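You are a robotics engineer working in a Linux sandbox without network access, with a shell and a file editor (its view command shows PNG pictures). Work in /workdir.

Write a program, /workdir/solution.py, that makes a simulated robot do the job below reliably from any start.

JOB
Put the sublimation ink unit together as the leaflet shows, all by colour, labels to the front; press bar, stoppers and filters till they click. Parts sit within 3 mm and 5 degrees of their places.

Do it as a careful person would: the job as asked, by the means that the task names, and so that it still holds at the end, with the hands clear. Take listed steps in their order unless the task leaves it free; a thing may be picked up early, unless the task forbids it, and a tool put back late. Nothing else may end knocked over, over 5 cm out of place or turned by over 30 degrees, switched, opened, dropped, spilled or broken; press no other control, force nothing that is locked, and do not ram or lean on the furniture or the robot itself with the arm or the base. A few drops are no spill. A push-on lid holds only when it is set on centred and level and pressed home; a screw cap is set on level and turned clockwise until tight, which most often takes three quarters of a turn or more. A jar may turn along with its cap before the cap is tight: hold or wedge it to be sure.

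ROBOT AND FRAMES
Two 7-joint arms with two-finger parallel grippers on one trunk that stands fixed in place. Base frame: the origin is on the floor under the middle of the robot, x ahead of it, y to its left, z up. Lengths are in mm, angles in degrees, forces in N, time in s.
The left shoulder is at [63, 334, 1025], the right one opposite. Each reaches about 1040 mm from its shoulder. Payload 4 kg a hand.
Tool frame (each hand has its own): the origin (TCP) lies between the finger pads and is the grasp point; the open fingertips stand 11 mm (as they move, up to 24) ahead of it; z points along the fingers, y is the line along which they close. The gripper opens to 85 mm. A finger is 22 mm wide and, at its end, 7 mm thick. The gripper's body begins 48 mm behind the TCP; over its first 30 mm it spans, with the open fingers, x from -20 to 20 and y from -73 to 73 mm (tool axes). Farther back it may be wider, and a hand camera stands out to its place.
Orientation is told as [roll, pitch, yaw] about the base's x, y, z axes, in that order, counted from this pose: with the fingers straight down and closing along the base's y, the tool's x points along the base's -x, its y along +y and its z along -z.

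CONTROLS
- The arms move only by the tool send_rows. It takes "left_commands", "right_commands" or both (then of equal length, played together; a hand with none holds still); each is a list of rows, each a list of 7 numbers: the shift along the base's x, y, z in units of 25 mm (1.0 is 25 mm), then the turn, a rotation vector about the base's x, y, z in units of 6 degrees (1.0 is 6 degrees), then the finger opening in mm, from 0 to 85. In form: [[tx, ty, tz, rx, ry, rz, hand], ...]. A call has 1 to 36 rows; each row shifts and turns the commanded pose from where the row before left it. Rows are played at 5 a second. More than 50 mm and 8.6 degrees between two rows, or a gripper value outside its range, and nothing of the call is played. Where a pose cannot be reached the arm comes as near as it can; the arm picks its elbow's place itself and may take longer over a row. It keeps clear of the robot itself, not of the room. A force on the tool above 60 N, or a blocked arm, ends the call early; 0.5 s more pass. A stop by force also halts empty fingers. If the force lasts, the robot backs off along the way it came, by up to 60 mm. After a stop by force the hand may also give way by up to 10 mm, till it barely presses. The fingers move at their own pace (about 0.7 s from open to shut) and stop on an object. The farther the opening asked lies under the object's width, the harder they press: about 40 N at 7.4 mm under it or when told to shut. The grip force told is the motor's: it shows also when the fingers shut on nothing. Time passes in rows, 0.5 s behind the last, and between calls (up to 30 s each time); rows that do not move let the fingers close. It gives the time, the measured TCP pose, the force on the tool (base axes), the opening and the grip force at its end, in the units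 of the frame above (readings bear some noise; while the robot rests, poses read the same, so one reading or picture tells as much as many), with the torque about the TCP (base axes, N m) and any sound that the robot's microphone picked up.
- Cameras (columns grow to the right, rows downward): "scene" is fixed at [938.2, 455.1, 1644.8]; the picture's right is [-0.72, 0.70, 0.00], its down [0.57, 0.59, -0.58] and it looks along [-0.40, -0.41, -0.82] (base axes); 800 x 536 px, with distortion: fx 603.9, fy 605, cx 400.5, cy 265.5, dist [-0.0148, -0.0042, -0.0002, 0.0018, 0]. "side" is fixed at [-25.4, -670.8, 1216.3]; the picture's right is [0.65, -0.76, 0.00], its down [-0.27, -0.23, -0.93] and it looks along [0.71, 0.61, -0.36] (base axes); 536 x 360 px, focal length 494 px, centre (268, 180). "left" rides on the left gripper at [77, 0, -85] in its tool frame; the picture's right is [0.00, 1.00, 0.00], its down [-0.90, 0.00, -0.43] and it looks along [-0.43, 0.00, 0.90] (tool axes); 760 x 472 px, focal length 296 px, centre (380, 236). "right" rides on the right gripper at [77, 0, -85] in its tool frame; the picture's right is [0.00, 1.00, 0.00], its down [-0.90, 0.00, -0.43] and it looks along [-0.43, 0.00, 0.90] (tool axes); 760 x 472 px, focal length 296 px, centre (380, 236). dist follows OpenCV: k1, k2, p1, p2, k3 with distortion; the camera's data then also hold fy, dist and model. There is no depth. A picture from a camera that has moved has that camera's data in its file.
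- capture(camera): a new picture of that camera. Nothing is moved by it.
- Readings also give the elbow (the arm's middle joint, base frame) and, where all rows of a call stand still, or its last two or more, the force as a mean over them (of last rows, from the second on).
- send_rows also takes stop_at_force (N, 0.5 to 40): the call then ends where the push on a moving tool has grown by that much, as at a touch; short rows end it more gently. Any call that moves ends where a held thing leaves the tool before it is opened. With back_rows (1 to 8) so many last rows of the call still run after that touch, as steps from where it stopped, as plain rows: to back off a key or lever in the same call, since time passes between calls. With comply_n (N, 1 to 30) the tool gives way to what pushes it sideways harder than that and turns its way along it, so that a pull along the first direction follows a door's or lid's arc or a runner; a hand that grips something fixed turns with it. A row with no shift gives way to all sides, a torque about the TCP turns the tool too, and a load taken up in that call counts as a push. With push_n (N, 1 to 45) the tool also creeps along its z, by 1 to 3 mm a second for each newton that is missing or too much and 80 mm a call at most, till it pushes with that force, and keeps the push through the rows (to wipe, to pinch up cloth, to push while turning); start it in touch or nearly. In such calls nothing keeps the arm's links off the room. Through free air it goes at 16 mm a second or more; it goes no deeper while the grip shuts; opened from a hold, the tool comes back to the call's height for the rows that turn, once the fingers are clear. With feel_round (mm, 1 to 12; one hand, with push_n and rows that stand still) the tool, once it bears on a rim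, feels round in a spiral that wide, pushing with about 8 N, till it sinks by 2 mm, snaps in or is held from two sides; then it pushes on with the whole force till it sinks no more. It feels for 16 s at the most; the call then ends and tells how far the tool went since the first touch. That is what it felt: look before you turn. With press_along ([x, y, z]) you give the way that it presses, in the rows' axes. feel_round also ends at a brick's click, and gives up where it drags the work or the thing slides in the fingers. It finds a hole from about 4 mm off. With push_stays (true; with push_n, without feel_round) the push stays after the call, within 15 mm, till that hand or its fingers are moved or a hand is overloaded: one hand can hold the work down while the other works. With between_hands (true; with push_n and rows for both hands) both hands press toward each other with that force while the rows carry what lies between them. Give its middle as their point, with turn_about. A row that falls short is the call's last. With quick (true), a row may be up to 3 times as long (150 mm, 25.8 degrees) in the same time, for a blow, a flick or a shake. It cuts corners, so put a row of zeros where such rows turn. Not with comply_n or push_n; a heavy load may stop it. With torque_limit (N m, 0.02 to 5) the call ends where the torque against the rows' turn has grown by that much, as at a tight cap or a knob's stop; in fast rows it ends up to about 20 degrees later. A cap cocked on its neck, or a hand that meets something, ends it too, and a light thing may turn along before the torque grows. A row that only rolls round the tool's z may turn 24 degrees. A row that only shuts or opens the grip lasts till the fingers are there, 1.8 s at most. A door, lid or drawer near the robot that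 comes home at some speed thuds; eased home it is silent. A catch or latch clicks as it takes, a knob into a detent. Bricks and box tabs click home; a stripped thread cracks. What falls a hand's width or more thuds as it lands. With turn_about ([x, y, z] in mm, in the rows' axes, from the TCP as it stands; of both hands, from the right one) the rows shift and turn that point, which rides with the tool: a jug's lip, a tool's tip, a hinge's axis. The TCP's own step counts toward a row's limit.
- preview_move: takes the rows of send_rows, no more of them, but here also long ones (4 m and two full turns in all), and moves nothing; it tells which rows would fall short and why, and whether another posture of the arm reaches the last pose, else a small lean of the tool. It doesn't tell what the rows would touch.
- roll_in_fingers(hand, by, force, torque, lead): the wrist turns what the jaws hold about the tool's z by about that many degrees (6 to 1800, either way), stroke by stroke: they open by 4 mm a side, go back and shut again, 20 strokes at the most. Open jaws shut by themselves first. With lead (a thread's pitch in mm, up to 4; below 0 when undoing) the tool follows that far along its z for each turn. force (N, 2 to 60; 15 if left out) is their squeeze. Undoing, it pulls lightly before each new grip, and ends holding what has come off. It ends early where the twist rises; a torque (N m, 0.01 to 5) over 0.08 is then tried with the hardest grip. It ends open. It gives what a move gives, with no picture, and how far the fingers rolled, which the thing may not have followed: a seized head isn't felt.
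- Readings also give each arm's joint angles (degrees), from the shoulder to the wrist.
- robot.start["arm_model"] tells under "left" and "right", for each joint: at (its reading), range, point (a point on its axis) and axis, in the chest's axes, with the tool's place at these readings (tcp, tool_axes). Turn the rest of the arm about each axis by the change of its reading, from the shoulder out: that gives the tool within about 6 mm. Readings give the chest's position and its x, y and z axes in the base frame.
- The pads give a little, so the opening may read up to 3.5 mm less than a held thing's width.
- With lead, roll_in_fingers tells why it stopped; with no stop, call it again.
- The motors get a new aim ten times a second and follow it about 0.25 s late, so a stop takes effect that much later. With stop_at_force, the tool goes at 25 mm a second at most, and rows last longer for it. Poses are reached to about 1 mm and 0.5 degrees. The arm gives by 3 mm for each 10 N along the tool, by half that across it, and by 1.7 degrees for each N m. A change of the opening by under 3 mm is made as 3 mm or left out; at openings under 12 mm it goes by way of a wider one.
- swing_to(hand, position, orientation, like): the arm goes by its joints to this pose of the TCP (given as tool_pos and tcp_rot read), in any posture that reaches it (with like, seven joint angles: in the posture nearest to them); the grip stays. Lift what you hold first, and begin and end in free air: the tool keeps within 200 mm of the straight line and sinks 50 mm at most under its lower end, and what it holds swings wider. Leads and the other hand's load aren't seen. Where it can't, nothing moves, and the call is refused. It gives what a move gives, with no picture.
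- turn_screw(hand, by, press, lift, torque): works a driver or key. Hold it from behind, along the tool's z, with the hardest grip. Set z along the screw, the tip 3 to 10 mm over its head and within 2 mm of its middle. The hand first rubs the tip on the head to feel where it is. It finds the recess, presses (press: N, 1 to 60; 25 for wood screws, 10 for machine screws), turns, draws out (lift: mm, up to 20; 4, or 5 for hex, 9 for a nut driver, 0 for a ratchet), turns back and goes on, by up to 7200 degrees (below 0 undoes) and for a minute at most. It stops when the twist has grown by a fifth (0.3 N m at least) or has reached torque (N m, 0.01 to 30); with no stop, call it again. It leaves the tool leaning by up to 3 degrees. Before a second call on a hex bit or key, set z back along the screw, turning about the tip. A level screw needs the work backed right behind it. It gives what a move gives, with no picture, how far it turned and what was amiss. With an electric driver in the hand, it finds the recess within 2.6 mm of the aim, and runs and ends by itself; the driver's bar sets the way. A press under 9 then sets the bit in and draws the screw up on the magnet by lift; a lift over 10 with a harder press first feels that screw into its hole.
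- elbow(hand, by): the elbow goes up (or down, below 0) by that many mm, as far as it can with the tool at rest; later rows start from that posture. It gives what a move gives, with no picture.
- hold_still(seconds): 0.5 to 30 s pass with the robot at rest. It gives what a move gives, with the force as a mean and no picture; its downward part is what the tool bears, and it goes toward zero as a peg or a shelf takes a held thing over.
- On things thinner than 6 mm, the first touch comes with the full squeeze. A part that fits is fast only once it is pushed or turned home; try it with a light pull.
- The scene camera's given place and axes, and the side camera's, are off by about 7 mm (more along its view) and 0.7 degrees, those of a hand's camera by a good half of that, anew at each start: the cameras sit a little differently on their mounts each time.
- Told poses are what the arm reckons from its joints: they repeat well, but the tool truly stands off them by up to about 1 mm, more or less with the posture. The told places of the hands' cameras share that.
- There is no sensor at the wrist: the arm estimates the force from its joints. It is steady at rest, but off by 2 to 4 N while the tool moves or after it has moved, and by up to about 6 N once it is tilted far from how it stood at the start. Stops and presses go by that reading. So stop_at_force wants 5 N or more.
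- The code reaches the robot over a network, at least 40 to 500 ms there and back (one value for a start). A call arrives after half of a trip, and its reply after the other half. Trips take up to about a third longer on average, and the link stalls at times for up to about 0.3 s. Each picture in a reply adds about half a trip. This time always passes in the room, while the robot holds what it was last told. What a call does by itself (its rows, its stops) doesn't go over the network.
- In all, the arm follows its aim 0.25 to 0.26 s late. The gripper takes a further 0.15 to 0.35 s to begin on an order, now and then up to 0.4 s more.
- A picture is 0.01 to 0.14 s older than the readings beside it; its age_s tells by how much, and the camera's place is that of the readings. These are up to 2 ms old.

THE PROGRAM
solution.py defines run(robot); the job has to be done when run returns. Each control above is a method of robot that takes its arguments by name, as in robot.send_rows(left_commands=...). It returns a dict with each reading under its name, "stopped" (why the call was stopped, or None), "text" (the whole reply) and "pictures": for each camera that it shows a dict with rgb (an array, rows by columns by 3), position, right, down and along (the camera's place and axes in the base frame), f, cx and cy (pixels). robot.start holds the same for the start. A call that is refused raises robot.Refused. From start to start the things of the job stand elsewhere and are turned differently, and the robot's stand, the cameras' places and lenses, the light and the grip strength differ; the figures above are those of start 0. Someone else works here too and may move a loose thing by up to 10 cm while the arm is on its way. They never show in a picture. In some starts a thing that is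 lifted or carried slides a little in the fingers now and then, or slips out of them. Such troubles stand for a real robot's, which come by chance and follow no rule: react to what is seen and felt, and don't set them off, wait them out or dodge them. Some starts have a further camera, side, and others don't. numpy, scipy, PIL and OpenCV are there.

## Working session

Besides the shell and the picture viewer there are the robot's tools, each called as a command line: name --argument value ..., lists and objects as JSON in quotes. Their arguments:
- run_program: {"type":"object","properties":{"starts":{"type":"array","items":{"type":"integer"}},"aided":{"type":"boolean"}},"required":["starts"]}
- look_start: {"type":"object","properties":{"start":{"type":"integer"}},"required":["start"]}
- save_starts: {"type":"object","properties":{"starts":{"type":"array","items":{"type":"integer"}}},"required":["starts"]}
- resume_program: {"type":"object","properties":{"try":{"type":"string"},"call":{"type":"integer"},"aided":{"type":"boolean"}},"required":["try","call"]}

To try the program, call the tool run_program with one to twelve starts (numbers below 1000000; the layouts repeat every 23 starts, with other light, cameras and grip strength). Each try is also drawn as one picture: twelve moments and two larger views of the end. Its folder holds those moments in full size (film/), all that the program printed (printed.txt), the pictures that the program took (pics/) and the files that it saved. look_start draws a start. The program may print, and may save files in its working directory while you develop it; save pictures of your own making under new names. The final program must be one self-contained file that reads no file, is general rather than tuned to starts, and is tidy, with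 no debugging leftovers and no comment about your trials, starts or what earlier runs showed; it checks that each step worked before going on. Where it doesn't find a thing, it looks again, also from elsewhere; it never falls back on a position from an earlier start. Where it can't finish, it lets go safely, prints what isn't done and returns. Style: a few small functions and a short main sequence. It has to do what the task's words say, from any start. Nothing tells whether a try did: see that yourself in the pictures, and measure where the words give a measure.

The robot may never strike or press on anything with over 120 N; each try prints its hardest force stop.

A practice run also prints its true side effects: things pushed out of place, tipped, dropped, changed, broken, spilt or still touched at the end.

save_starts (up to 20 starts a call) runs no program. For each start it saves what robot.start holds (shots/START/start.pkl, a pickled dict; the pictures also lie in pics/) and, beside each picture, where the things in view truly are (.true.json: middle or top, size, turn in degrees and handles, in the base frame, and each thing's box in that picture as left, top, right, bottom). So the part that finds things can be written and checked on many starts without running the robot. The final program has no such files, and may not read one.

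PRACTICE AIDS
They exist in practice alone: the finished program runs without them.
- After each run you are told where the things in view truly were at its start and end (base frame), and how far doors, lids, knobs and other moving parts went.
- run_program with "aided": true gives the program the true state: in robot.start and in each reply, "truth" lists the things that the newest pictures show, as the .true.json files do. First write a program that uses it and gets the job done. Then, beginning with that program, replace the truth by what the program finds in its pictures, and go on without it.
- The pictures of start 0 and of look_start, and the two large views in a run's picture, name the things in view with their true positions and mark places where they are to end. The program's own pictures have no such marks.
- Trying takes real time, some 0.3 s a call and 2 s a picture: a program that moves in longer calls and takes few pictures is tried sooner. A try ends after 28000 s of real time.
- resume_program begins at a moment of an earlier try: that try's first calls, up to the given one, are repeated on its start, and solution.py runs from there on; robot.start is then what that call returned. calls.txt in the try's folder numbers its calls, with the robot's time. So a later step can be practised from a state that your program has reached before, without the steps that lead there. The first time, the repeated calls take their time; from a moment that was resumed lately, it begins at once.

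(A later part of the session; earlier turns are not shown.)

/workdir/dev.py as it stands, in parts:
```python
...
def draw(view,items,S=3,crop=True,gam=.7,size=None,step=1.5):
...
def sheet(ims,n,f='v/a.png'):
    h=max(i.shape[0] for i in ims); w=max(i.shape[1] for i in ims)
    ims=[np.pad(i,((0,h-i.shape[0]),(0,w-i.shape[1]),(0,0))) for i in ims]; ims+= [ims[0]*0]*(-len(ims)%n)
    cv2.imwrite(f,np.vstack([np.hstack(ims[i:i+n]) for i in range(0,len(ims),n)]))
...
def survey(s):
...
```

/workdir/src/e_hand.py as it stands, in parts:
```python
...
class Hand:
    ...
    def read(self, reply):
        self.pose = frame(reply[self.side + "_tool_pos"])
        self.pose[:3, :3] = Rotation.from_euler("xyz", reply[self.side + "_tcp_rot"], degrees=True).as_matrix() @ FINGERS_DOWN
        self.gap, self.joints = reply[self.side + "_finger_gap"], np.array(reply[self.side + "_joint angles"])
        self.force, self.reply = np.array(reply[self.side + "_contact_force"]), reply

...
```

```bash
cd /workdir && cat src/e_hand.py src/f_move.py harness.py dev.py mk.sh
```

```text
# ---------------------------------------------------------------- one arm

FINGERS_DOWN = np.diag([-1., 1, -1])


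class Trouble(Exception):
    """A step did not go as planned."""


def turns(axis, angles):
    return Rotation.from_rotvec(np.outer(angles, axis), degrees=True)


class Hand:
    def __init__(self, robot, side):
        self.robot, self.side, self.outward = robot, side, 1 if side == "left" else -1
        model = robot.start["arm_model"][side]
        self.points = np.array(model["point"]) + robot.start["chest position"]
        self.axes, self.zero, self.limits = (np.array(model[key]) for key in ("axis", "at", "range"))
        self.read(robot.start)
        self.first, self.aim, self.opening, self.mount = self.pose, self.pose, 85.0, np.zeros(6)
        self.lens = inverse(self.pose) @ View(robot.start["pictures"][side], self.pose, 85, self.mount).told
        tools, (base, shoulder, _, elbow, _, wrist, _) = self.links(np.vstack([np.zeros(7), np.eye(7)]))
        self.upright, self.signs = tools[0], np.sign([turn_between(tools[0], tool).sum() for tool in tools[1:]])
        self.shoulder = np.r_[base[0, :2], shoulder[0, 2]]
        self.upper, self.fore, self.hand = np.diff([shoulder[0, 2], elbow[0, 2], wrist[0, 2], tools[0, 2, 3]])

    def links(self, track):
        """For each row of joint angles: the tool's pose and the places of the seven joints."""
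        link, places = np.tile(np.eye(4), (len(track), 1, 1)), []
        for point, axis, angles in zip(self.points, self.axes, (track - self.zero).T):
            places.append(link[:, :3, :3] @ point + link[:, :3, 3])
            link[:, :3, :3] = link[:, :3, :3] @ turns(axis, angles).as_matrix()
            link[:, :3, 3] = places[-1] - link[:, :3, :3] @ point
        return link @ self.first, places

    def postures(self, poses):
        """For each tool pose: the two sets of joint angles with the elbow up, and their strain."""
        x, y, z = (poses[:, :3, 3] - self.hand * poses[:, :3, 2] - self.shoulder).T
        out = np.hypot(x, y)
        span = np.hypot(out, z)
        bend = np.arccos(np.clip((span ** 2 - self.upper ** 2 - self.fore ** 2) / (2 * self.upper * self.fore), -1, 1))
        lean = np.arctan2(out, z) - np.arctan2(self.fore * np.sin(bend), self.upper + self.fore * np.cos(bend))
        heading, lean, bend = np.degrees([np.arctan2(y, x), lean, bend])
        rest = (turns(Z, heading) * turns(Y, lean + bend)).inv().as_matrix() @ poses[:, :3, :3] @ self.upright[:3, :3].T
        spin, nod, roll = Rotation.from_matrix(rest).as_euler("ZYZ", degrees=True).T
        joints = np.array([[heading, lean, 0 * lean, bend, spin + flip, -nod if flip else nod, roll + flip] for flip in (0, 180)])
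        joints = (joints.transpose(2, 0, 1) * self.signs + 180) % 360 - 180
        margins = np.minimum(joints - self.limits[:, 0], self.limits[:, 1] - joints) - [5, 3, 5, 14, 5, 4, 5]
        return joints, np.where(margins.min(2) > 0, (np.maximum(20 - margins, 0) ** 2).sum(2) / 250, np.inf)

    def strain(self, poses):
        """A cost for each pose: nil in comfortable reach, infinite out of reach."""
        return self.postures(poses)[1].min(1)

    def read(self, reply):
        self.pose = frame(reply[self.side + "_tool_pos"])
        self.pose[:3, :3] = Rotation.from_euler("xyz", reply[self.side + "_tcp_rot"], degrees=True).as_matrix() @ FINGERS_DOWN
        self.gap, self.joints = reply[self.side + "_finger_gap"], np.array(reply[self.side + "_joint angles"])
        self.force, self.reply = np.array(reply[self.side + "_contact_force"]), reply

    def look(self):
        return View(self.robot.capture(camera=self.side)["pictures"][self.side], self.pose, self.gap, self.mount)

    def play(self, poses, **options):
        """Command these poses, one a row. Returns why it stopped, if it did."""
        rows = [[*(end - start)[:3, 3] / 25, *turn_between(start, end) / 6, self.opening]
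                for start, end in itertools.pairwise([self.aim, *poses])]
        self.read(self.robot.send_rows(**{self.side + "_commands": np.array(rows).tolist()}, **options))
        self.aim = self.pose if self.reply["stopped"] else poses[-1]
        return self.reply["stopped"]

    def move(self, pose, step=25, **options):
        shift, turn = (pose - self.aim)[:3, 3], turn_between(self.aim, pose)
        count = int(max(np.linalg.norm(shift) / step, np.linalg.norm(turn) / 7)) + 1
        return self.play([nudged(self.aim, shift * share, turn * share) for share in np.arange(1, count + 1) / count], **options)

    def grip(self, opening):
        self.opening = float(np.clip(opening, 0, 85))
        self.play([self.aim] * 2)

    def swing(self, joints):
        pose = self.links(joints[None])[0][0]
        angles = Rotation.from_matrix(pose[:3, :3] @ FINGERS_DOWN).as_euler("xyz", degrees=True)
        self.read(self.robot.swing_to(hand=self.side, position=pose[:3, 3].tolist(), orientation=angles.tolist(),
                                      like=joints.tolist()))
        self.aim = self.pose if self.reply["stopped"] else pose
        return self.reply["stopped"]

    def facing(self, eye, tilt=0.0):
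        """The tool pose that sets the camera at eye, looking down, tilted by that much toward the robot."""
        camera = frame(eye, Y * tilt)
        camera[:3, :3] = camera[:3, :3] @ np.c_[-Y, -X, -Z]
        return camera @ inverse(self.lens)


# ---------------------------------------------------------------- planning

SLACK = {"tank": 14, "bar": 14, "stopper": 12, "filter": 12}  # how much wider the fingers open to take a thing
RELEASE = 5  # and to let it go


def alike(kind, pose, step=15):
    """The frames in which a thing of this kind lies just as it does in this one."""
    spins = range(0, 360, step) if kind in PLUGS else (0, 180) if kind == "bar" else (0,)
    return np.array([pose @ frame(turn=Z * spin) for spin in spins])


def raised(poses, height):
    return frame(Z * height) @ poses


def stance_costs(bench, hand, name, poses, slack, rise):
    """For each grip (rows) and each pose of the thing (columns): the cost of the hand being there."""
    ways = grips(name[0])
    tools = np.array([[pose @ grip for pose in poses] for grip, _, _ in ways]).reshape(-1, 4, 4)
    widths = np.repeat([width for _, width, _ in ways], len(poses))
    cost = np.maximum(hand.strain(tools), hand.strain(raised(tools, rise)))
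    cost[abs(tools[:, 2, 1]) > .1] = np.inf
    cost[lowest(tools, hand_balls(14)) < TABLE] = np.inf
    for width in set(widths):
        chosen = np.flatnonzero(np.isfinite(cost) & (widths == width))
        room = bench.room(tools[chosen], hand_balls(width + slack), name)
        cost[chosen] += np.where(room > 1, 8 / np.maximum(room, 1), np.inf)
    return cost.reshape(len(ways), len(poses))


def plans(bench, hands, name, targets, penalties=0):
    """Ways to bring a thing to one of the targets, best first: (hand, grip, width, pick, target)."""
    kind, found = name[0], []
    starts = alike(kind, bench.things[name])[:1 if kind == "bar" else None]
    for hand in hands:
        picks = stance_costs(bench, hand, name, starts, SLACK[kind], 50)
        places = stance_costs(bench, hand, name, targets, 0, 50) + penalties
        for (grip, width, cost), pick, place in zip(grips(kind), picks, places):
            for i, j in itertools.product(pick.argsort()[:3], place.argsort()[:3]):
                found.append((cost + pick[i] + place[j], hand, grip, width, starts[i], targets[j]))
    return sorted((plan for plan in found if np.isfinite(plan[0])), key=lambda plan: plan[0])


def route(bench, hand, start, joints, goal, spheres, name=None):
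    """Poses that lead from start to goal, no higher than needed, and the joint angles at their end."""
    for rise in (0, 25, 50, 80, 120, 170, 230):
        top = max(start[2, 3], goal[2, 3]) + rise
        up, over = (hand.pulled_in(raised(pose, top - pose[2, 3])) for pose in (start, goal))
        blocked = False
        for laps in (0, 1, -1):
            across = [hand.pulled_in(pose) for pose in blend(up, over, distance(up, over) / 30, laps)]
            if abs(laps) and len(across) > 46:
                continue
            path = blend(start, up, distance(start, up) / 25) + across + blend(over, goal, distance(over, goal) / 25)
            track = hand.follow(path, joints)
            if hand.overrun(track) < max(-6, hand.overrun(joints[None]) + 1):
                if bench.room(np.array(across), spheres, name, table=True).min() > 14:
                    return path, track[-1]
                blocked = True
        if not blocked:
            break
    return None, None


# development harness: truth as detector
import pickle, sys, time

np.set_printoptions(suppress=True, linewidth=170, precision=1)
KINDS = {"ink tank holder": "holder", "retaining bar": "bar", "plug block": "block", "leaflet": "leaflet"}
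SHAPES["leaflet"] = np.array([box(-210, 210, -97, 97, 0, 265)], float)
def true_pose(t):
    n = t['name']; w = n.split()
    name = (KINDS[n], None) if n in KINDS else ({"tank": "tank", "stopper": "stopper", "filter": "filter"}[w[-1]], w[0])
    R = frame(t['centre'], Z * t['yaw']); kind = name[0]
    if kind in PLUGS: R = R @ frame(turn=-t['tilt'] * Y)
    elif t['tilt'] > 3: R = R @ frame(turn=t['tilt'] * X)
    return name, R @ frame([-32 * (kind == 'holder'), 0, -t['size'][2] / 2])
def truths(reply):
    T = reply.get('truth') or []
    if isinstance(T, dict): T = T.get('things', [])
    return dict(true_pose(t) for t in T if t['name'] in KINDS or t['name'].split()[-1] in ('tank', 'stopper', 'filter'))
def show(T): return f"{T[:3,3]} yaw {np.degrees(np.arctan2(T[1,0],T[0,0])):.1f} z {np.round(T[:3,2],2).tolist()}"
import pickle,glob,sys,time
exec(''.join(open(f).read() for f in sorted(glob.glob('/workdir/src/[a-y]_*.py'))))
np.set_printoptions(suppress=True,linewidth=170,precision=2)
def load(f): return pickle.load(open(f,'rb'))
def oldview(f,m):
    d=load(f); T=np.eye(4); T[:3,:3]=d['R']; T[:3,3]=d['p']; v=View(d['pic'],T,d['gap'],m); v.truth=d['truth']; return v
def draw(view,items,S=3,crop=True,gam=.7,size=None,step=1.5):
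    im=cv2.resize((255*(view.rgb[...,::-1]/255.)**gam).astype(np.uint8),None,fx=S,fy=S,interpolation=cv2.INTER_CUBIC); A=[]
    for shape,pose in items:
        P=inverse(view.camera())@pose; pts,_=outline(shape,inverse(P)[:3,3],step); uv=(view.pixels(apply(P,pts))+.5)*S-.5; A.append(uv)
        for u in uv:
            if abs(u).max()<1e4: cv2.circle(im,(int(u[0]*16),int(u[1]*16)),10,(0,255,0),-1,cv2.LINE_AA,4)
    if size:
        c=(A[0].min(0)+A[0].max(0))/2; return cv2.getRectSubPix(im,size,(float(round(c[0])),float(round(c[1]))))
    return im
def sheet(ims,n,f='v/a.png'):
    h=max(i.shape[0] for i in ims); w=max(i.shape[1] for i in ims)
    ims=[np.pad(i,((0,h-i.shape[0]),(0,w-i.shape[1]),(0,0))) for i in ims]; ims+= [ims[0]*0]*(-len(ims)%n)
    cv2.imwrite(f,np.vstack([np.hstack(ims[i:i+n]) for i in range(0,len(ims),n)]))
def yawof(T): return np.degrees(np.arctan2(T[1,0],T[0,0]))
def lying(c,yaw,L):
    d=np.array([np.cos(np.radians(yaw)),np.sin(np.radians(yaw)),0]); return frame(np.array(c)+d*L/2,Z*yaw)@frame(turn=-90*Y)
exec(open('/workdir/harness.py').read())
import json,types
def start_truth(s):
    T={}
    for f in glob.glob(f'/workdir/shots/{s}/pics/*.true.json'):
        for t in json.load(open(f))['things']:
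            n,p=true_pose(t); T[n]=p
    return T
def fake(s): return types.SimpleNamespace(start=load(f'/workdir/shots/{s}/start.pkl'))
def survey(s):
    D=load(glob.glob(f'/workdir/runs/*_start{s}/survey.pkl')[-1]); V=[]; T={}
    for d in D:
        v=View(d['pic'],d['tool'],d['gap'],np.zeros(6)); v.side=d['side']; V.append(v); T.update(truths(d))
    import os
    f=f'/workdir/v/mount{s}.pkl'
    if not os.path.exists(f): pickle.dump({side:camera_mount([v for v in V if v.side==side][:4]) for side in('left','right')},open(f,'wb'))
    M=load(f)
    for v in V: v.mount,v.share=M[v.side]
    return V,T
cat src/[a-y]_*.py harness.py ${1:-exp.py} > solution.py
```

```bash
cd /workdir && cat exp.py exp3.py t9.py t6.py t7.py tab.py; python tab.py | head -60; ls runs | tail -20
```

```text
LOG=open('log.txt','w')
def log(*a): print(*a,file=LOG,flush=True)
SAVED=[]
def look(hand,tag=''):
    rep=hand.robot.capture(camera=hand.side); v=View(rep['pictures'][hand.side],hand.pose,hand.gap,hand.mount)
    v.truth=truths(rep); pickle.dump(dict(pic=rep['pictures'][hand.side],tool=hand.pose,gap=hand.gap,mount=hand.mount,truth=v.truth,tag=tag,side=hand.side),open('w%03d.pkl'%len(SAVED),'wb')); log('  view',len(SAVED),tag); SAVED.append(tag); return v
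def state(hand,tag):
    r=hand.reply; extra={k:v for k,v in r.items() if not any(k.endswith(e) for e in('tool_pos','tcp_rot','contact_force','torque','finger_gap','finger_force','angles','elbow','mean force','z of')) and k not in('text','pictures','truth','clock','chest position','chest axes') and v}
    log(f"  {tag}: t {r['clock']} p {hand.pose[:3,3]} aim-p {(hand.aim-hand.pose)[:3,3]} F {hand.force} gap {hand.gap} ff {r[hand.side+'_finger_force']} q {np.round(hand.joints).tolist()}",extra or '')
def travel(bench,hand,goal,spheres,name=None):
    path,_=route(bench,hand,hand.aim,hand.joints,goal,spheres,name)
    if path is None: raise Trouble('no route')
    hand.play(path); state(hand,'travel %d'%len(path))
def refine(bench,name,views,sig=(3,3,0,0,0,3),extra=()):
    old=bench.things[name]; p,s,c=measure(SHAPES[name[0]],old,views,sig,bench.solids(name)+list(extra)); bench.things[name]=p
    tr=views[-1].truth.get(name); log('  refine',name,show(p),'d',(p-old)[:3,3],'share %.2f %.0f'%(s,c),'truth',show(tr) if tr is not None else None)
def load_balls(kind,hold,width):
    b=balls(SHAPES[kind]); return np.vstack([hand_balls(width),np.c_[apply(hold,b[:,:3]),b[:,3]]])
def choose(bench,hands,name):
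    seat=bench.seat(name); kind=name[0]; T=alike(kind,seat); pen=0
    if kind=='tank': T=np.array([raised(seat,h) for h in (0,6,12,18)]); pen=np.array([0,.5,1,2])
    for c,hand,grip,width,pick,target in plans(bench,hands,name,T,pen)[:30]:
        p,q=route(bench,hand,hand.aim,hand.joints,raised(pick@grip,50),hand_balls(width+SLACK[kind]))
        if p is None: continue
        p,q=route(bench,hand,raised(pick@grip,50),q,raised(target@grip,50),load_balls(kind,inverse(grip),width),name)
        if p is None: continue
        log(name,'cost %.1f'%c,hand.side,width,'grip z',grip[:3,2],'tip',apply(grip,Z*fingertip(width)),'pick',(pick@grip)[:3,2],'place',(target@grip)[:3,2])
        return hand,grip,width,inverse(bench.things[name])@pick,inverse(seat)@target
    raise Trouble('no plan')
def rest(bench,hand):
    if distance(hand.pose,hand.first)>5: travel(bench,hand,hand.first,hand_balls(40))
def take(bench,hand,name,grip,width,spin):
    kind=name[0]; hand.opening=width+SLACK[kind]
    travel(bench,hand,raised(bench.things[name]@spin@grip,50),hand_balls(hand.opening))
    v=look(hand,'pick %s %s'%name)
    if name in v.truth and distance(v.truth[name],bench.things[name])>4: log('MOVED'); bench.things[name]=v.truth[name]; return take(bench,hand,name,grip,width,spin)
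    refine(bench,name,[v],(3,3,0,0,0,3))
    tool=bench.things[name]@spin@grip
    hand.move(raised(tool,30)); hand.move(tool,stop_at_force=10); state(hand,'down')
    hand.grip(width-8); state(hand,'gripped')
    hold=inverse(hand.pose)@bench.things[name]@spin; hold[1,3]=inverse(grip)[1,3]; hold[:3,:3]=inverse(grip)[:3,:3]
    hand.move(raised(hand.aim,50)); state(hand,'lifted')
    return hold
def in_hand(bench,hand,name,hold,v):
    p,s,c=measure(SHAPES[name[0]],hand.pose@hold,[v],(1,1,1,2,2,2),bench.solids(name),step=1.5); h=inverse(hand.pose)@p
    tr=v.truth.get(name); log('  in hand d',(h-hold)[:3,3],turn_between(hold,h),'share %.2f'%s,'est',show(hand.pose@hold),'truth',show(tr) if tr is not None else None); return h
def put(bench,hand,name,hold,width,spin):
    kind=name[0]; base=('holder',None) if kind in('tank','bar') else ('tank',name[1]); entry={'tank':35,'bar':9}.get(kind,7)
    for height in (50,entry+5):
        tool=bench.seat(name)@spin@inverse(hold)
        if height==50: travel(bench,hand,raised(tool,height),load_balls(kind,hold,width),name)
        else: hand.move(raised(tool,height-spin[2,3]))
        v=look(hand,'put %s %s'%name); bench.things[name]=hand.pose@hold
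        if base in v.truth and distance(v.truth[base],bench.things[base])>4: log('MOVED'); bench.things[base]=v.truth[base]
        refine(bench,base,[v],(2,2,0,0,0,2)); in_hand(bench,hand,name,hold,v)
    tool=bench.seat(name)@spin@inverse(hold); hand.move(raised(tool,entry+3-spin[2,3])); state(hand,'above')
    log('  seat tool',tool[:3,3])
    if kind=='tank':
        hand.move(raised(tool,-1),stop_at_force=8); state(hand,'in')
    else:
        for h in np.arange(entry,-14,-1.5):
            hand.play([raised(tool,h)]*2); state(hand,'h %.1f'%h)
            if hand.force[2]>38 or (hand.force[2]>15 and hand.pose[2,3]<tool[2,3]+.3): break
        log(hand.reply['text'])
        hand.play([hand.pose]*2)
    v=look(hand,'seated %s %s'%name)
    hand.grip(width+4); state(hand,'open'); hand.move(raised(hand.aim,50)); bench.things[name]=bench.seat(name)
    v=look(hand,'after %s %s'%name); refine(bench,name,[v],(1,1,1,1,1,1))
def run(robot):
    hands=[Hand(robot,s) for s in('left','right')]; bench=Bench()
    bench.things=truths(robot.start); bench.things.pop(('leaflet',None),None)
    for hand in hands:
        vs=[]
        for g in (85,50,20):
            if g<85: hand.grip(g)
            vs.append(look(hand,'cal'))
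        hand.mount,share=camera_mount(vs); log(hand.side,hand.mount,share)
    try:
        for name in [("tank",c) for c in COLOURS]+[("bar",None)]+[(k,c) for k in PLUGS for c in ('magenta','yellow','cyan','black')]:
            try: hand,grip,width,spin,turn=choose(bench,hands,name)
            except Trouble as e: log(name,e); continue
            for other in hands:
                if other is not hand: rest(bench,other)
            hold=take(bench,hand,name,grip,width,spin); put(bench,hand,name,hold,width,turn)
    except Trouble as e: log(e)
def run(robot):
    T=truths(robot.start); oy=round((T['block',None][1,3]+5)/50)*50 if ('block',None) in T else -100
    out=[]; allt=dict(T)
    for side,stops in (('left',[(540,300,1190,0),(720,300,1190,15),(720,100,1190,15),(540,100,1190,0),(560,150+oy,1000,0),(740,170+oy,1000,10),(740,340+oy,1000,10),(560,340+oy,1000,0)]),
                       ('right',[(540,-280,1190,0),(720,-280,1190,15),(720,-80,1190,15),(540,-80,1190,0),(560,-30+oy,1000,0),(720,10+oy,1000,10)])):
        h=Hand(robot,side)
        for i,(x,y,z,t) in enumerate(stops):
            pose=h.facing([x,y,z],t); h.opening=[85.,40.][i%2]
            if i==0:
                q,c=h.postures(pose[None]); h.swing(q[0][c[0].argmin()])
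            else: h.move(pose,45)
            if h.reply['stopped'] or distance(h.pose,pose)>2: print(i,h.reply['stopped'],distance(h.pose,pose))
            rep=robot.capture(camera=side); allt.update(truths(rep))
            out.append(dict(pic=rep['pictures'][side],tool=h.pose,gap=h.gap,side=side,truth=rep.get('truth')))
        if side=='left': h.move(h.facing([400,300,1190]),45)
    pickle.dump(out,open('survey.pkl','wb'))
from dev import *
ims=[]
for s in range(23,29):
    V,T=survey(s)
    for side in ('left','right'):
        W=[v for v in V if v.side==side]; m0=W[0].mount
        names=[n for n in T if n[0] in('holder','block','tank')]
        sights=[(v,SHAPES[n[0]],lambda c,v=v,n=n: inverse(v.camera(c))@T[n],[(gripper(v.gap),inverse(v.camera())@v.tool)]) for v in W for n in names]
        m,sh,_=fit(sights,[3,3,3,.5,.5,.5],(8,5,3,2,2),4)
        def at(m,p): # apparent position error of a tool-frame point
            P=W[0].tool; return apply(inverse(P)@W[0].camera(m)@inverse(W[0].told)@P,p)-p
        p=np.array([0,0,30.]); m2,s2=camera_mount(W)
        print(s,side,'scene',m,'%.2f'%sh,'fingers',m0,'%.2f'%W[0].share,'diff@tip',at(m0,p)-at(m,p),'all views',at(m2,p)-at(m,p))
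        if s<26: v=W[1]; im=draw(v,[(finger_marks(v.gap),v.tool)],S=3,gam=.5); ims.append(im[3*265:3*400,3*250:3*510])
sheet(ims,2)
from dev import *
ORDER=[("tank",c) for c in COLOURS]+[("bar",None)]+[(k,c) for k in PLUGS for c in COLOURS]
def tilt(T): return np.degrees(np.arccos(-T[2,2]))
for s in map(int,sys.argv[1:]):
    r=fake(s); hands=[Hand(r,'left'),Hand(r,'right')]; b=Bench(); b.things=start_truth(s); b.things.pop(('leaflet',None),None)
    print('==',s)
    for n in ORDER:
        t=time.time(); seat=b.seat(n); T=alike(n[0],seat); pen=0
        if n[0]=='tank': T=np.array([raised(seat,h) for h in (0,6,12,18)]); pen=np.array([0,.5,1,2])
        P=plans(b,hands,n,T,pen)
        if P:
            c,h,g,w,a,z=P[0]; print(n,len(P),f'{c:.1f}',h.side,w,'lean %.0f'%tilt(g),'tip',apply(g,Z*fingertip(w)),'pick',(a@g)[:3,2],'place',(z@g)[:3,2],'cam',np.sign((a@g)[2,0]),np.sign((z@g)[2,0]),'dz %.0f'%(z[2,3]-seat[2,3]),'%.1fs'%(time.time()-t))
        else: print(n,'NONE',b.things[n][:3,3],b.things[n][:3,2])
        b.things[n]=seat
from dev import *
def tilt(T): return np.degrees(np.arccos(-T[2,2]))
b=Bench(); b.things={('holder',None):frame([0,0,760])}
for n in [("tank",c) for c in COLOURS]+[("bar",None)]: b.things[n]=b.seat(n)
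for n in [(k,c) for k in PLUGS for c in ('magenta','yellow','cyan','black')]:
    if n[1] in ('magenta','cyan'):
        print(n,'columns: azimuth the hand comes from (0=+x holder, 270=front)')
        print(' '*34+' '.join('%3d'%a for a in range(0,360,15)))
        for g,w,c in grips(n[0]):
            if g[2,0]<-1e-6 or (tilt(g)<1 and g[0,1]<0): continue
            T=alike(n[0],b.seat(n))@g
            az=np.degrees(np.arctan2(-T[:,1,2],-T[:,0,2]))%360 if tilt(g)>1 else np.arange(0,360,15)
            room=b.room(T,hand_balls(w),n)[np.argsort(np.round(az)%360)]
            print('lean %2.0f tip %-17s c%.1f '%(tilt(g),apply(g,Z*fingertip(w))[1:],c)+' '.join('%3.0f'%r if r>.5 else '  .' for r in room))
    b.things[n]=b.seat(n)
import json,glob,pickle
for s in range(23):
    T={}
    for f in glob.glob(f'shots/{s}/pics/*.true.json'):
        for t in json.load(open(f))['things']: T[t['name']]=t
    d=pickle.load(open(f'shots/{s}/start.pkl','rb'))
    print('==',s,list(d['pictures']),d['left_tool_pos'],d['right_tool_pos'],d['pictures']['scene']['position'],d['pictures']['left']['f'],d['pictures']['left']['rgb'].shape)
    print('; '.join(f"{''.join(w[0] for w in n.split()) if 'black' not in n else 'k'+''.join(w[0] for w in n.split()[1:])} {[int(v) for v in t['centre']]} y{int(t['yaw'])} t{t['tilt']}" for n,t in T.items()))
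== 0 ['scene', 'right', 'left', 'side'] [518.5, 352.1, 1058.1] [450.5, -90.3, 1076.6] [ 938.2  455.1 1644.8] 295.5 (472, 760, 3)
ith [696, 151, 808] y-88 t0; cit [592, 320, 804] y-112 t0; mit [787, 259, 804] y152 t0; yit [679, 344, 804] y-78 t0; kit [621, 433, 804] y3 t0; rb [530, 231, 766] y89 t99; cfs [516, -41, 767] y-27 t90; mfs [707, -65, 767] y-127 t90; yfs [621, 145, 767] y-179 t90; kfs [729, -25, 767] y136 t90; caf [658, -50, 768] y55 t90; maf [566, 171, 768] y-153 t90; yaf [605, 105, 768] y8 t90; kaf [506, 93, 768] y27 t90; pb [580, -5, 766] y-90 t0; l [693, -335, 893] y-104 t0
== 1 ['scene', 'right', 'left', 'side'] [418.1, 190.6, 1111.0] [486.2, -242.8, 1046.4] [1185.7 -520.4 1528.6] 295.5 (472, 760, 3)
ith [691, 38, 808] y-90 t0; cit [585, 225, 804] y-86 t0; mit [738, 364, 804] y-138 t0; yit [742, 257, 804] y-81 t0; kit [595, 327, 804] y96 t0; rb [575, 108, 779] y-62 t0; cfs [715, -152, 767] y-28 t90; mfs [579, -20, 775] y-89 t0; yfs [532, -167, 767] y11 t90; kfs [673, -150, 767] y40 t90; caf [519, -68, 768] y50 t90; maf [752, -84, 768] y117 t90; yaf [521, -17, 768] y-72 t90; kaf [623, -103, 780] y-89 t0; l [693, -435, 893] y-104 t0; pb [601, -83, 766] y-89 t0
== 2 ['scene', 'right', 'left', 'side'] [415.9, 195.9, 1077.5] [520.9, -156.5, 1023.8] [1219.8 -159.9 1615.6] 295.5 (472, 760, 3)
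ith [691, 138, 808] y-90 t0; cit [572, 328, 804] y-81 t0; mit [718, 397, 804] y-124 t0; yit [720, 324, 804] y77 t0; kit [617, 448, 804] y-52 t0; rb [575, 208, 779] y-62 t0; cfs [754, -56, 767] y-37 t90; mfs [516, 327, 767] y15 t90; yfs [517, -5, 767] y-33 t90; kfs [761, 47, 767] y168 t90; caf [611, 27, 780] y-92 t0; maf [701, -55, 768] y-83 t90; yaf [517, -151, 768] y129 t90; kaf [655, -40, 768] y-99 t90; l [693, -335, 893] y-104 t0; pb [589, 6, 766] y-92 t0
== 3 ['scene', 'right', 'left', 'side'] [515.3, 314.3, 1030.8] [446.9, -108.8, 1047.1] [ 287.2   34.3 1829.5] 295.5 (472, 760, 3)
ith [783, 89, 808] y91 t0; cit [584, 73, 804] y52 t0; mit [605, 437, 804] y119 t0; yit [698, 245, 804] y-76 t0; kit [806, 339, 804] y24 t0; rb [568, 251, 766] y-89 t99; cfs [724, -78, 767] y-75 t90; mfs [645, 222, 767] y76 t90; yfs [691, 177, 767] y-19 t90; kfs [670, 130, 767] y-91 t90; caf [562, -56, 768] y172 t90; maf [704, -7, 768] y161 t90; yaf [697, 80, 768] y-111 t90; kaf [627, 168, 768] y-167 t90; pb [630, -55, 766] y-90 t0; l [743, -385, 893] y-104 t0
== 4 ['scene', 'right', 'left', 'side'] [499.4, 215.1, 1058.8] [430.3, -161.0, 1084.4] [ 978.6 -601.1 1614.7] 295.5 (472, 760, 3)
ith [784, 37, 808] y-93 t0; cit [603, 246, 804] y-72 t0; mit [781, 354, 804] y-105 t0; yit [746, 231, 804] y-21 t0; kit [630, 322, 804] y7 t0; rb [636, 103, 779] y-68 t0; cfs [609, -126, 775] y-90 t0; mfs [707, -68, 767] y32 t90; yfs [570, -108, 767] y12 t90; kfs [565, -176, 767] y110 t90; caf [570, -77, 768] y43 t90; maf [740, -163, 768] y138 t90; yaf [651, -42, 780] y-90 t0; kaf [693, -161, 768] y107 t90; pb [630, -105, 766] y-90 t0
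== 5 ['scene', 'right', 'left', 'side'] [417.4, 192.6, 1083.9] [428.9, -164.7, 1094.1] [ 203.3 -771.8 1476.7] 295.5 (472, 760, 3)
ith [749, 52, 808] y-87 t0; cit [659, 226, 804] y-95 t0; mit [716, 290, 804] y-32 t0; yit [730, 225, 804] y-87 t0; kit [696, 366, 804] y60 t0; rb [625, 108, 779] y-62 t0; cfs [569, -123, 767] y92 t90; mfs [574, -70, 767] y-91 t90; yfs [702, -159, 767] y90 t90; kfs [751, -124, 767] y-62 t90; caf [651, -84, 780] y-90 t0; maf [705, -124, 768] y-141 t90; yaf [562, -15, 768] y139 t90; kaf [651, -126, 780] y-90 t0; pb [630, -105, 766] y-90 t0
== 6 ['scene', 'right', 'left', 'side'] [405.5, 217.3, 1107.0] [449.0, -98.7, 1058.1] [1118.5  -68.  1642.3] 295.5 (472, 760, 3)
ith [641, 138, 808] y-90 t0; cit [515, 347, 804] y-65 t0; mit [514, 469, 804] y-55 t0; yit [652, 340, 804] y-92 t0; kit [606, 427, 804] y-25 t0; rb [523, 213, 779] y-61 t0; cfs [509, -26, 775] y-90 t0; mfs [469, -156, 767] y-122 t90; yfs [704, 59, 767] y-86 t90; kfs [705, -65, 767] y-11 t90; caf [705, 137, 768] y108 t90; maf [461, -19, 768] y79 t90; yaf [624, -41, 768] y-177 t90; kaf [460, -75, 769] y14 t61; pb [530, -5, 766] y-90 t0; l [643, -335, 893] y-104 t0
== 7 ['scene', 'right', 'left', 'side'] [422.6, 181.3, 1101.0] [445.9, -112.7, 1066.0] [1199.2  341.9 2001.7] 295.5 (472, 760, 3)
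ith [691, 88, 808] y-90 t0; cit [604, 309, 804] y-91 t0; mit [706, 410, 804] y7 t0; yit [686, 285, 804] y14 t0; kit [775, 185, 804] y124 t0; rb [580, 156, 779] y-66 t0; cfs [744, -79, 767] y-80 t90; mfs [551, 308, 767] y155 t90; yfs [516, -113, 767] y66 t90; kfs [559, -34, 775] y-90 t0; caf [520, -166, 768] y-29 t90; maf [652, -90, 768] y-54 t90; yaf [699, -87, 768] y3 t90; kaf [514, -68, 768] y105 t90; pb [580, -55, 766] y-90 t0; l [693, -385, 893] y-104 t0
== 8 ['scene', 'right', 'left', 'side'] [411.8, 204.8, 1088.4] [506.0, -198.3, 1027.5] [1087.8  172.1 1676.5] 295.5 (472, 760, 3)
ith [691, 88, 808] y-90 t0; cit [595, 237, 804] y166 t0; mit [778, 297, 804] y-47 t0; yit [663, 277, 804] y35 t0; kit [555, 313, 804] y-36 t0; rb [507, 145, 765] y-77 t101; cfs [734, -72, 767] y-5 t90; mfs [519, -105, 767] y76 t90; yfs [516, -18, 767] y-154 t90; kfs [754, 171, 767] y-9 t90; caf [519, -176, 768] y8 t90; maf [601, -118, 780] y-90 t0; yaf [743, -125, 768] y-92 t90; kaf [669, -99, 768] y110 t90; pb [580, -55, 766] y-90 t0; l [693, -385, 893] y-104 t0
== 9 ['scene', 'right', 'left', 'side'] [507.0, 368.9, 1038.6] [454.6, -65.4, 1094.2] [  24.     9.8 1493.4] 295.5 (472, 760, 3)
ith [635, 153, 808] y-92 t0; cit [517, 345, 804] y-76 t0; mit [723, 256, 804] y152 t0; yit [600, 355, 804] y-117 t0; kit [710, 471, 804] y-98 t0; rb [527, 211, 779] y-66 t0; cfs [663, -57, 767] y110 t90; mfs [472, -123, 767] y143 t90; yfs [461, 67, 767] y144 t90; kfs [610, -72, 767] y-18 t90; caf [690, -8, 768] y11 t90; maf [466, 15, 768] y-117 t90; yaf [662, 343, 768] y7 t90; kaf [551, -26, 780] y-90 t0; pb [530, -5, 766] y-90 t0; l [643, -335, 893] y-104 t0
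== 10 ['scene', 'right', 'left', 'side'] [446.8, 309.8, 1060.3] [452.9, -76.7, 1099.7] [ -95.3 -328.9 1551. ] 295.5 (472, 760, 3)
ith [697, 169, 808] y-90 t0; cit [616, 346, 804] y-83 t0; mit [614, 455, 804] y-25 t0; yit [739, 351, 804] y-134 t0; kit [544, 424, 804] y-82 t0; rb [577, 200, 779] y-65 t0; cfs [516, -46, 767] y24 t90; mfs [559, 58, 775] y-90 t0; yfs [512, 73, 767] y116 t90; kfs [559, 16, 775] y-90 t0; caf [647, -8, 768] y68 t90; maf [655, -71, 768] y3 t90; yaf [601, 58, 780] y-90 t0; kaf [723, -62, 768] y165 t90; pb [580, -5, 766] y-90 t0; l [687, -330, 893] y-106 t0
== 11 ['scene', 'right', 'left', 'side'] [489.8, 235.1, 1025.7] [524.9, -139.9, 1013.8] [1025.8 -312.6 1710. ] 295.5 (472, 760, 3)
ith [722, 154, 808] y-80 t0; cit [582, 355, 804] y-89 t0; mit [752, 482, 804] y-25 t0; yit [701, 355, 804] y-34 t0; kit [582, 432, 804] y64 t0; rb [584, 204, 779] y-55 t0; cfs [667, -19, 767] y-167 t90; mfs [640, -66, 767] y-110 t90; yfs [517, -141, 767] y-113 t90; kfs [511, -103, 767] y180 t90; caf [518, -46, 768] y49 t90; maf [601, -68, 780] y-90 t0; yaf [681, -82, 768] y-121 t90; kaf [745, -74, 768] y-24 t90; pb [580, -5, 766] y-90 t0; l [693, -335, 893] y-104 t0
== 12 ['scene', 'right', 'left', 'side'] [478.7, 257.1, 1022.9] [490.6, -233.9, 1054.7] [ 896.3 -797.  1426.6] 295.5 (472, 760, 3)
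ith [703, 42, 808] y-90 t0; cit [573, 245, 804] y-110 t0; mit [695, 306, 804] y87 t0; yit [717, 235, 804] y164 t0; kit [635, 394, 804] y110 t0; rb [575, 108, 779] y-62 t0; cfs [559, -126, 775] y-90 t0; mfs [753, -120, 767] y136 t90; yfs [512, -107, 767] y108 t90; kfs [512, -72, 767] y-122 t90; caf [515, -36, 768] y-111 t90; maf [705, -136, 768] y38 t90; yaf [601, -42, 780] y-90 t0; kaf [601, -126, 780] y-90 t0; pb [580, -105, 766] y-90 t0; l [693, -435, 893] y-104 t0
== 13 ['scene', 'right', 'left', 'side'] [405.9, 216.6, 1092.3] [512.5, -181.0, 1020.1] [1027.7 -338.6 1729.4] 295.5 (472, 760, 3)
ith [691, 38, 808] y-90 t0; cit [628, 243, 804] y-90 t0; mit [589, 307, 804] y-179 t0; yit [700, 249, 804] y146 t0; kit [634, 416, 804] y80 t0; rb [575, 102, 779] y-62 t0; cfs [751, 19, 767] y85 t90; mfs [734, -166, 767] y71 t90; yfs [516, -88, 767] y134 t90; kfs [570, -82, 775] y-96 t0; caf [671, -163, 768] y131 t90; maf [746, -123, 768] y-93 t90; yaf [514, -182, 768] y67 t90; kaf [607, -129, 780] y-96 t0; pb [588, -105, 766] y-96 t0; l [696, -437, 893] y-103 t0
== 14 ['scene', 'right', 'left', 'side'] [467.5, 277.8, 1074.0] [429.0, -165.6, 1065.9] [1023.9 -465.9 1598.4] 295.5 (472, 760, 3)
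ith [665, 110, 808] y-87 t0; cit [509, 301, 804] y33 t0; mit [563, 408, 804] y3 t0; yit [598, 309, 804] y64 t0; kit [707, 329, 804] y-82 t0; rb [543, 140, 779] y-66 t0; cfs [683, -110, 767] y71 t90; mfs [694, -59, 767] y78 t90; yfs [459, -112, 767] y4 t90; kfs [529, -35, 775] y-91 t0; caf [624, -62, 768] y-156 t90; maf [569, -120, 780] y-91 t0; yaf [572, 6, 780] y-91 t0; kaf [468, 70, 768] y107 t90; pb [549, -57, 766] y-91 t0; l [635, -378, 893] y-100 t0
== 15 ['scene', 'right', 'left', 'side'] [462.7, 286.4, 1073.0] [375.4, -30.8, 1108.3] [1067.6  161.6 1642. ] 295.5 (472, 760, 3)
ith [675, 123, 808] y-89 t0; cit [516, 295, 804] y-96 t0; mit [535, 381, 804] y20 t0; yit [691, 307, 804] y171 t0; kit [610, 384, 804] y-143 t0; rb [464, 148, 766] y-105 t99; cfs [509, -76, 775] y-90 t0; mfs [475, -206, 767] y77 t90; yfs [703, -48, 767] y35 t90; kfs [538, 161, 767] y71 t90; caf [624, -46, 768] y-4 t90; maf [622, -132, 768] y4 t90; yaf [581, 276, 768] y18 t90; kaf [466, -24, 768] y-8 t90; pb [530, -55, 766] y-90 t0
== 16 ['scene', 'right', 'left', 'side'] [473.3, 268.0, 1063.5] [510.6, -185.4, 1009.7] [1067.3  240.8 1636.5] 295.5 (472, 760, 3)
ith [691, 38, 808] y-90 t0; cit [549, 253, 804] y30 t0; mit [782, 143, 804] y-62 t0; yit [715, 241, 804] y-111 t0; kit [644, 342, 804] y172 t0; rb [529, 105, 766] y-113 t99; cfs [525, -106, 767] y92 t90; mfs [559, -42, 775] y-90 t0; yfs [615, 96, 767] y89 t90; kfs [559, -84, 775] y-90 t0; caf [734, -134, 768] y77 t90; maf [517, -178, 768] y141 t90; yaf [753, 26, 768] y146 t90; kaf [682, -146, 768] y38 t90; pb [580, -105, 766] y-90 t0; l [693, -435, 893] y-104 t0
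== 17 ['scene', 'right', 'left', 'side'] [399.5, 227.2, 1112.2] [433.9, -152.0, 1083.6] [1240.3 -605.4 1849.7] 295.5 (472, 760, 3)
ith [707, 71, 808] y-98 t0; cit [559, 280, 804] y-99 t0; mit [652, 418, 804] y13 t0; yit [731, 262, 804] y-87 t0; kit [734, 370, 804] y-65 t0; rb [575, 158, 779] y-62 t0; cfs [528, -173, 767] y-50 t90; mfs [715, -127, 767] y-150 t90; yfs [674, -97, 767] y-158 t90; kfs [517, 7, 767] y163 t90; caf [654, -134, 768] y179 t90; maf [512, 42, 768] y-131 t90; yaf [601, 8, 780] y-90 t0; kaf [513, -58, 768] y-63 t90; pb [580, -55, 766] y-90 t0; l [693, -385, 893] y-104 t0
== 18 ['scene', 'right', 'left', 'side'] [407.9, 213.2, 1103.7] [509.2, -189.0, 1028.7] [1345.8 -276.5 1410.1] 295.5 (472, 760, 3)
ith [691, 38, 808] y-90 t0; cit [553, 244, 804] y-88 t0; mit [649, 402, 804] y-108 t0; yit [695, 235, 804] y-84 t0; kit [782, 172, 804] y-37 t0; rb [575, 108, 779] y-62 t0; cfs [518, -151, 767] y89 t90; mfs [702, -181, 767] y9 t90; yfs [745, -148, 767] y124 t90; kfs [512, -14, 767] y24 t90; caf [609, -72, 780] y-95 t0; maf [602, -156, 780] y-95 t0; yaf [752, -28, 768] y163 t90; kaf [660, -151, 768] y119 t90; pb [586, -91, 766] y-95 t0; l [693, -435, 893] y-104 t0
== 19 ['scene', 'right', 'left', 'side'] [435.1, 147.9, 1059.4] [510.9, -186.3, 1014.0] [1182.2  -38.3 1641.1] 295.5 (472, 760, 3)
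ith [651, 52, 808] y-88 t0; cit [493, 231, 804] y-89 t0; mit [620, 390, 804] y-178 t0; yit [686, 238, 804] y-89 t0; kit [536, 312, 804] y155 t0; rb [529, 96, 779] y-61 t0; cfs [703, -132, 767] y-178 t90; mfs [595, -116, 767] y-63 t90; yfs [635, -130, 767] y-116 t90; kfs [598, -173, 767] y-180 t90; caf [464, -245, 768] y124 t90; maf [551, -168, 780] y-90 t0; yaf [551, -42, 780] y-90 t0; kaf [468, -55, 768] y-84 t90; pb [530, -105, 766] y-90 t0; l [643, -435, 893] y-104 t0
== 20 ['scene', 'right', 'left', 'side'] [420.3, 187.6, 1094.6] [512.4, -181.3, 1015.3] [1190.9  313.2 1491.8] 295.5 (472, 760, 3)
ith [771, 43, 808] y-92 t0; cit [622, 230, 804] y-73 t0; mit [733, 324, 804] y170 t0; yit [727, 236, 804] y-86 t0; kit [622, 324, 804] y-129 t0; rb [625, 108, 779] y-62 t0; cfs [553, -103, 767] y-173 t90; mfs [615, -24, 775] y-89 t0; yfs [777, -144, 767] y52 t90; kfs [615, -66, 775] y-89 t0; caf [657, -65, 780] y-89 t0; maf [659, -149, 780] y-89 t0; yaf [568, -18, 768] y-57 t90; kaf [718, -155, 768] y92 t90; pb [637, -86, 766] y-89 t0; l [743, -435, 893] y-104 t0
== 21 ['scene', 'right', 'left', 'side'] [493.7, 226.2, 1060.2] [481.7, -251.9, 1074.4] [1013.5  302.5 1647.1] 295.5 (472, 760, 3)
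ith [687, 39, 808] y-91 t0; cit [573, 249, 804] y-105 t0; mit [548, 333, 804] y14 t0; yit [651, 246, 804] y-41 t0; kit [784, 106, 804] y-94 t0; rb [575, 108, 779] y-62 t0; cfs [559, -126, 775] y-90 t0; mfs [520, -221, 767] y39 t90; yfs [516, -116, 767] y46 t90; kfs [751, -26, 767] y151 t90; caf [721, -161, 768] y62 t90; maf [651, -165, 768] y-160 t90; yaf [502, -159, 768] y145 t90; kaf [601, -126, 780] y-90 t0; pb [580, -105, 766] y-90 t0; l [693, -435, 893] y-104 t0
== 22 ['scene', 'right', 'left', 'side'] [500.4, 210.3, 1029.2] [430.3, -160.7, 1105.4] [1246.9  -37.5 1599.8] 295.5 (472, 760, 3)
ith [691, 38, 808] y-90 t0; cit [588, 259, 804] y-106 t0; mit [785, 52, 804] y-176 t0; yit [747, 227, 804] y106 t0; kit [762, 373, 804] y80 t0; rb [579, 114, 779] y-60 t0; cfs [514, -123, 767] y-130 t90; mfs [508, -10, 767] y-81 t90; yfs [559, -166, 775] y-90 t0; kfs [752, 115, 767] y78 t90; caf [520, -59, 768] y-68 t90; maf [717, -168, 768] y4 t90; yaf [644, -137, 768] y-97 t90; kaf [601, -124, 780] y-90 t0; pb [581, -103, 766] y-90 t0
002_start1
004_start0
005_start1
006_start1
007_start1
008_start1
009_start1
010_start1
011_start2
012_start2
013_start23
013_start24
013_start25
013_start26
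013_start27
013_start28
```

View /workdir/start0/pics/000_scene.png

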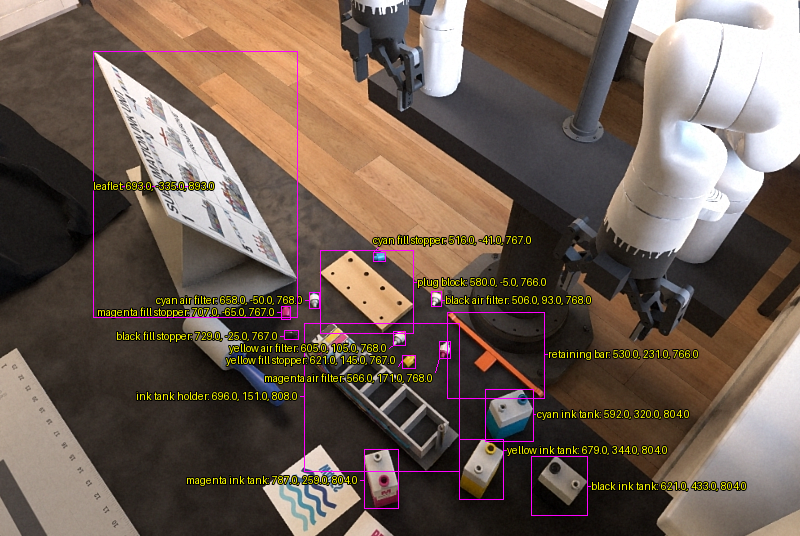

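```bash
cd /workdir && cat > u1.py <<'E'
from dev import *
s=int(sys.argv[1]); V,T=survey(s)
sheet([draw(V[i],[],S=1,gam=.7) for i in map(int,sys.argv[2:])],2)
E
python u1.py 23 0 3 4 5 11 12
```

```text
(no output)
```

View /workdir/v/a.png

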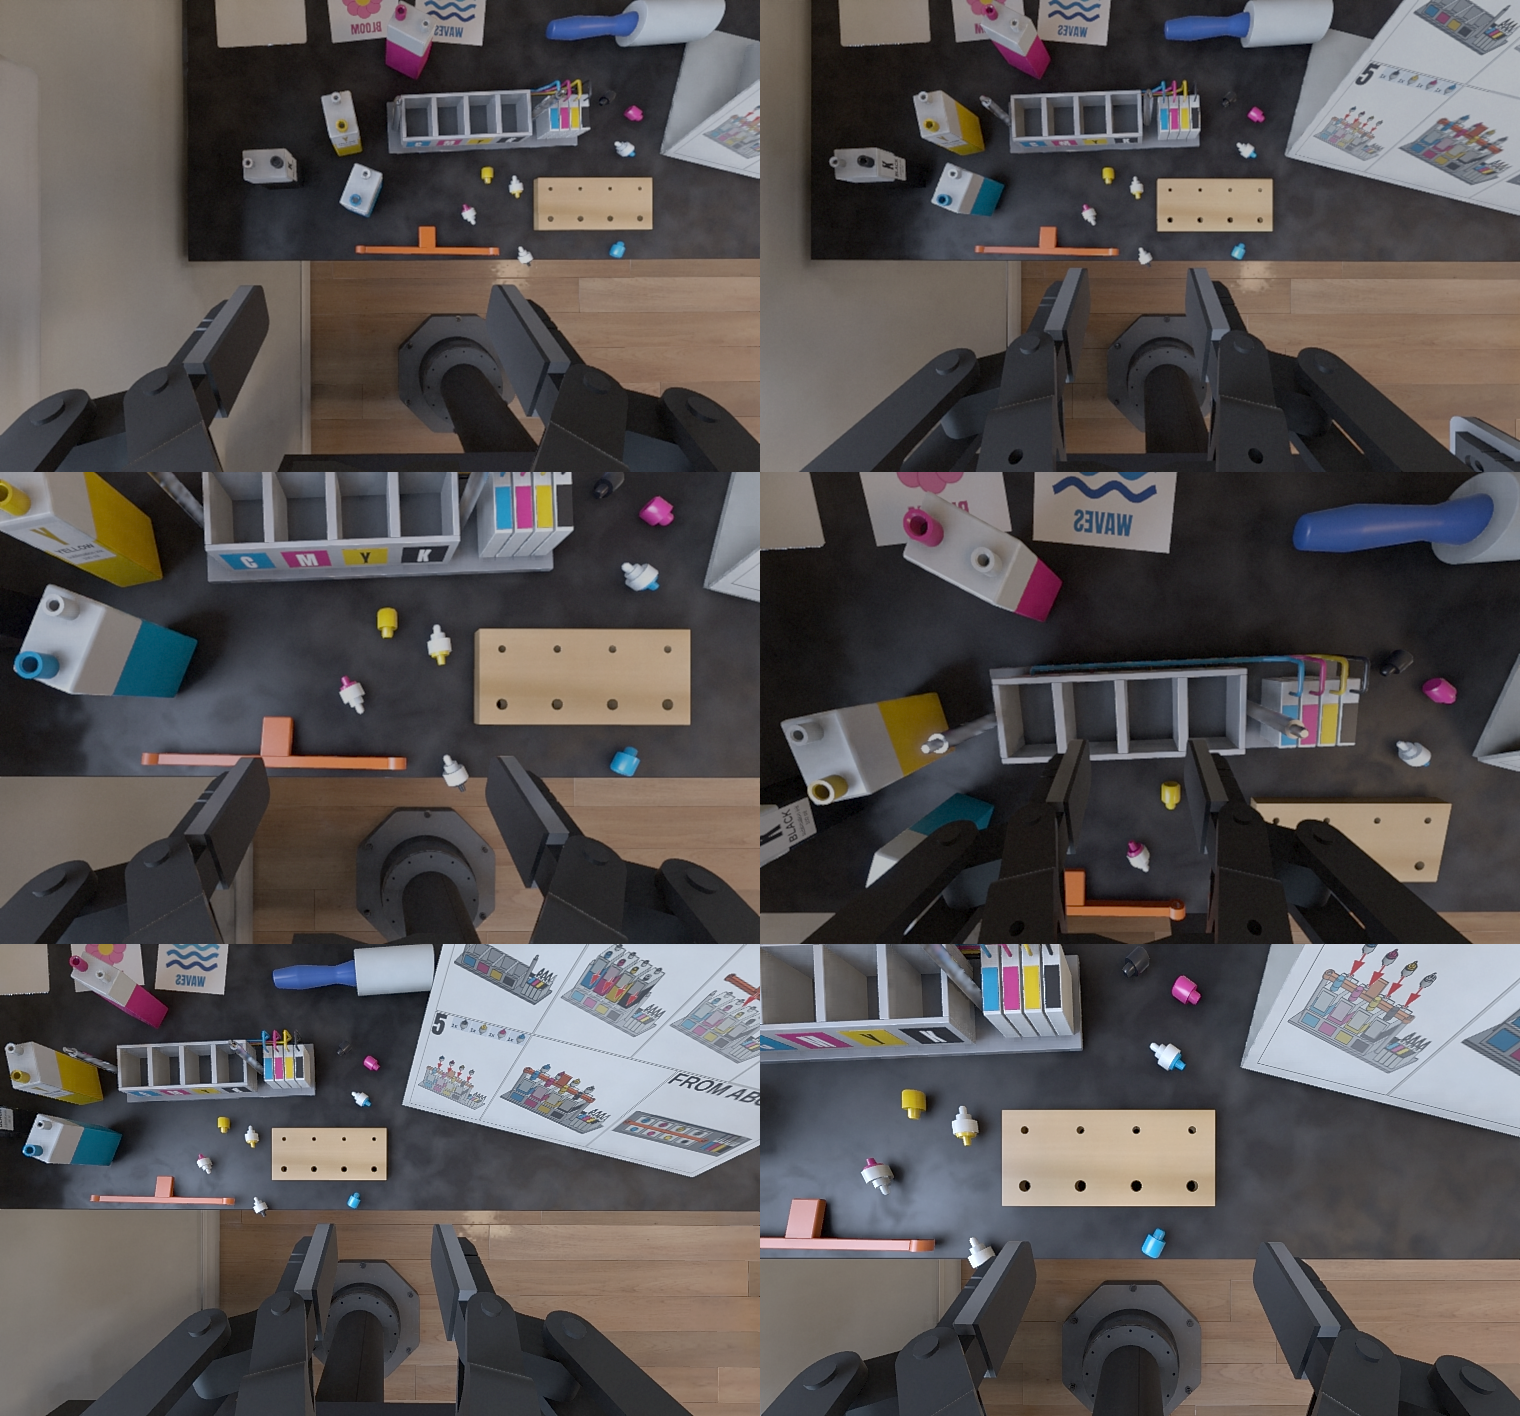

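```bash
cd /workdir && python - <<'E'
s=open('exp3.py').read()
s=s.replace("        h=Hand(robot,side)\n","        h=Hand(robot,side); out.append(dict(pic=robot.start['pictures'][side],tool=h.pose,gap=h.gap,side=side,truth=robot.start.get('truth')))\n")
open('exp3.py','w').write(s)
E
sh mk.sh exp3.py; rm -f v/mount*.pkl; df -h /workdir | tail -1
```

```text
/dev/vda        252G  1.9G   80G   3% /
```

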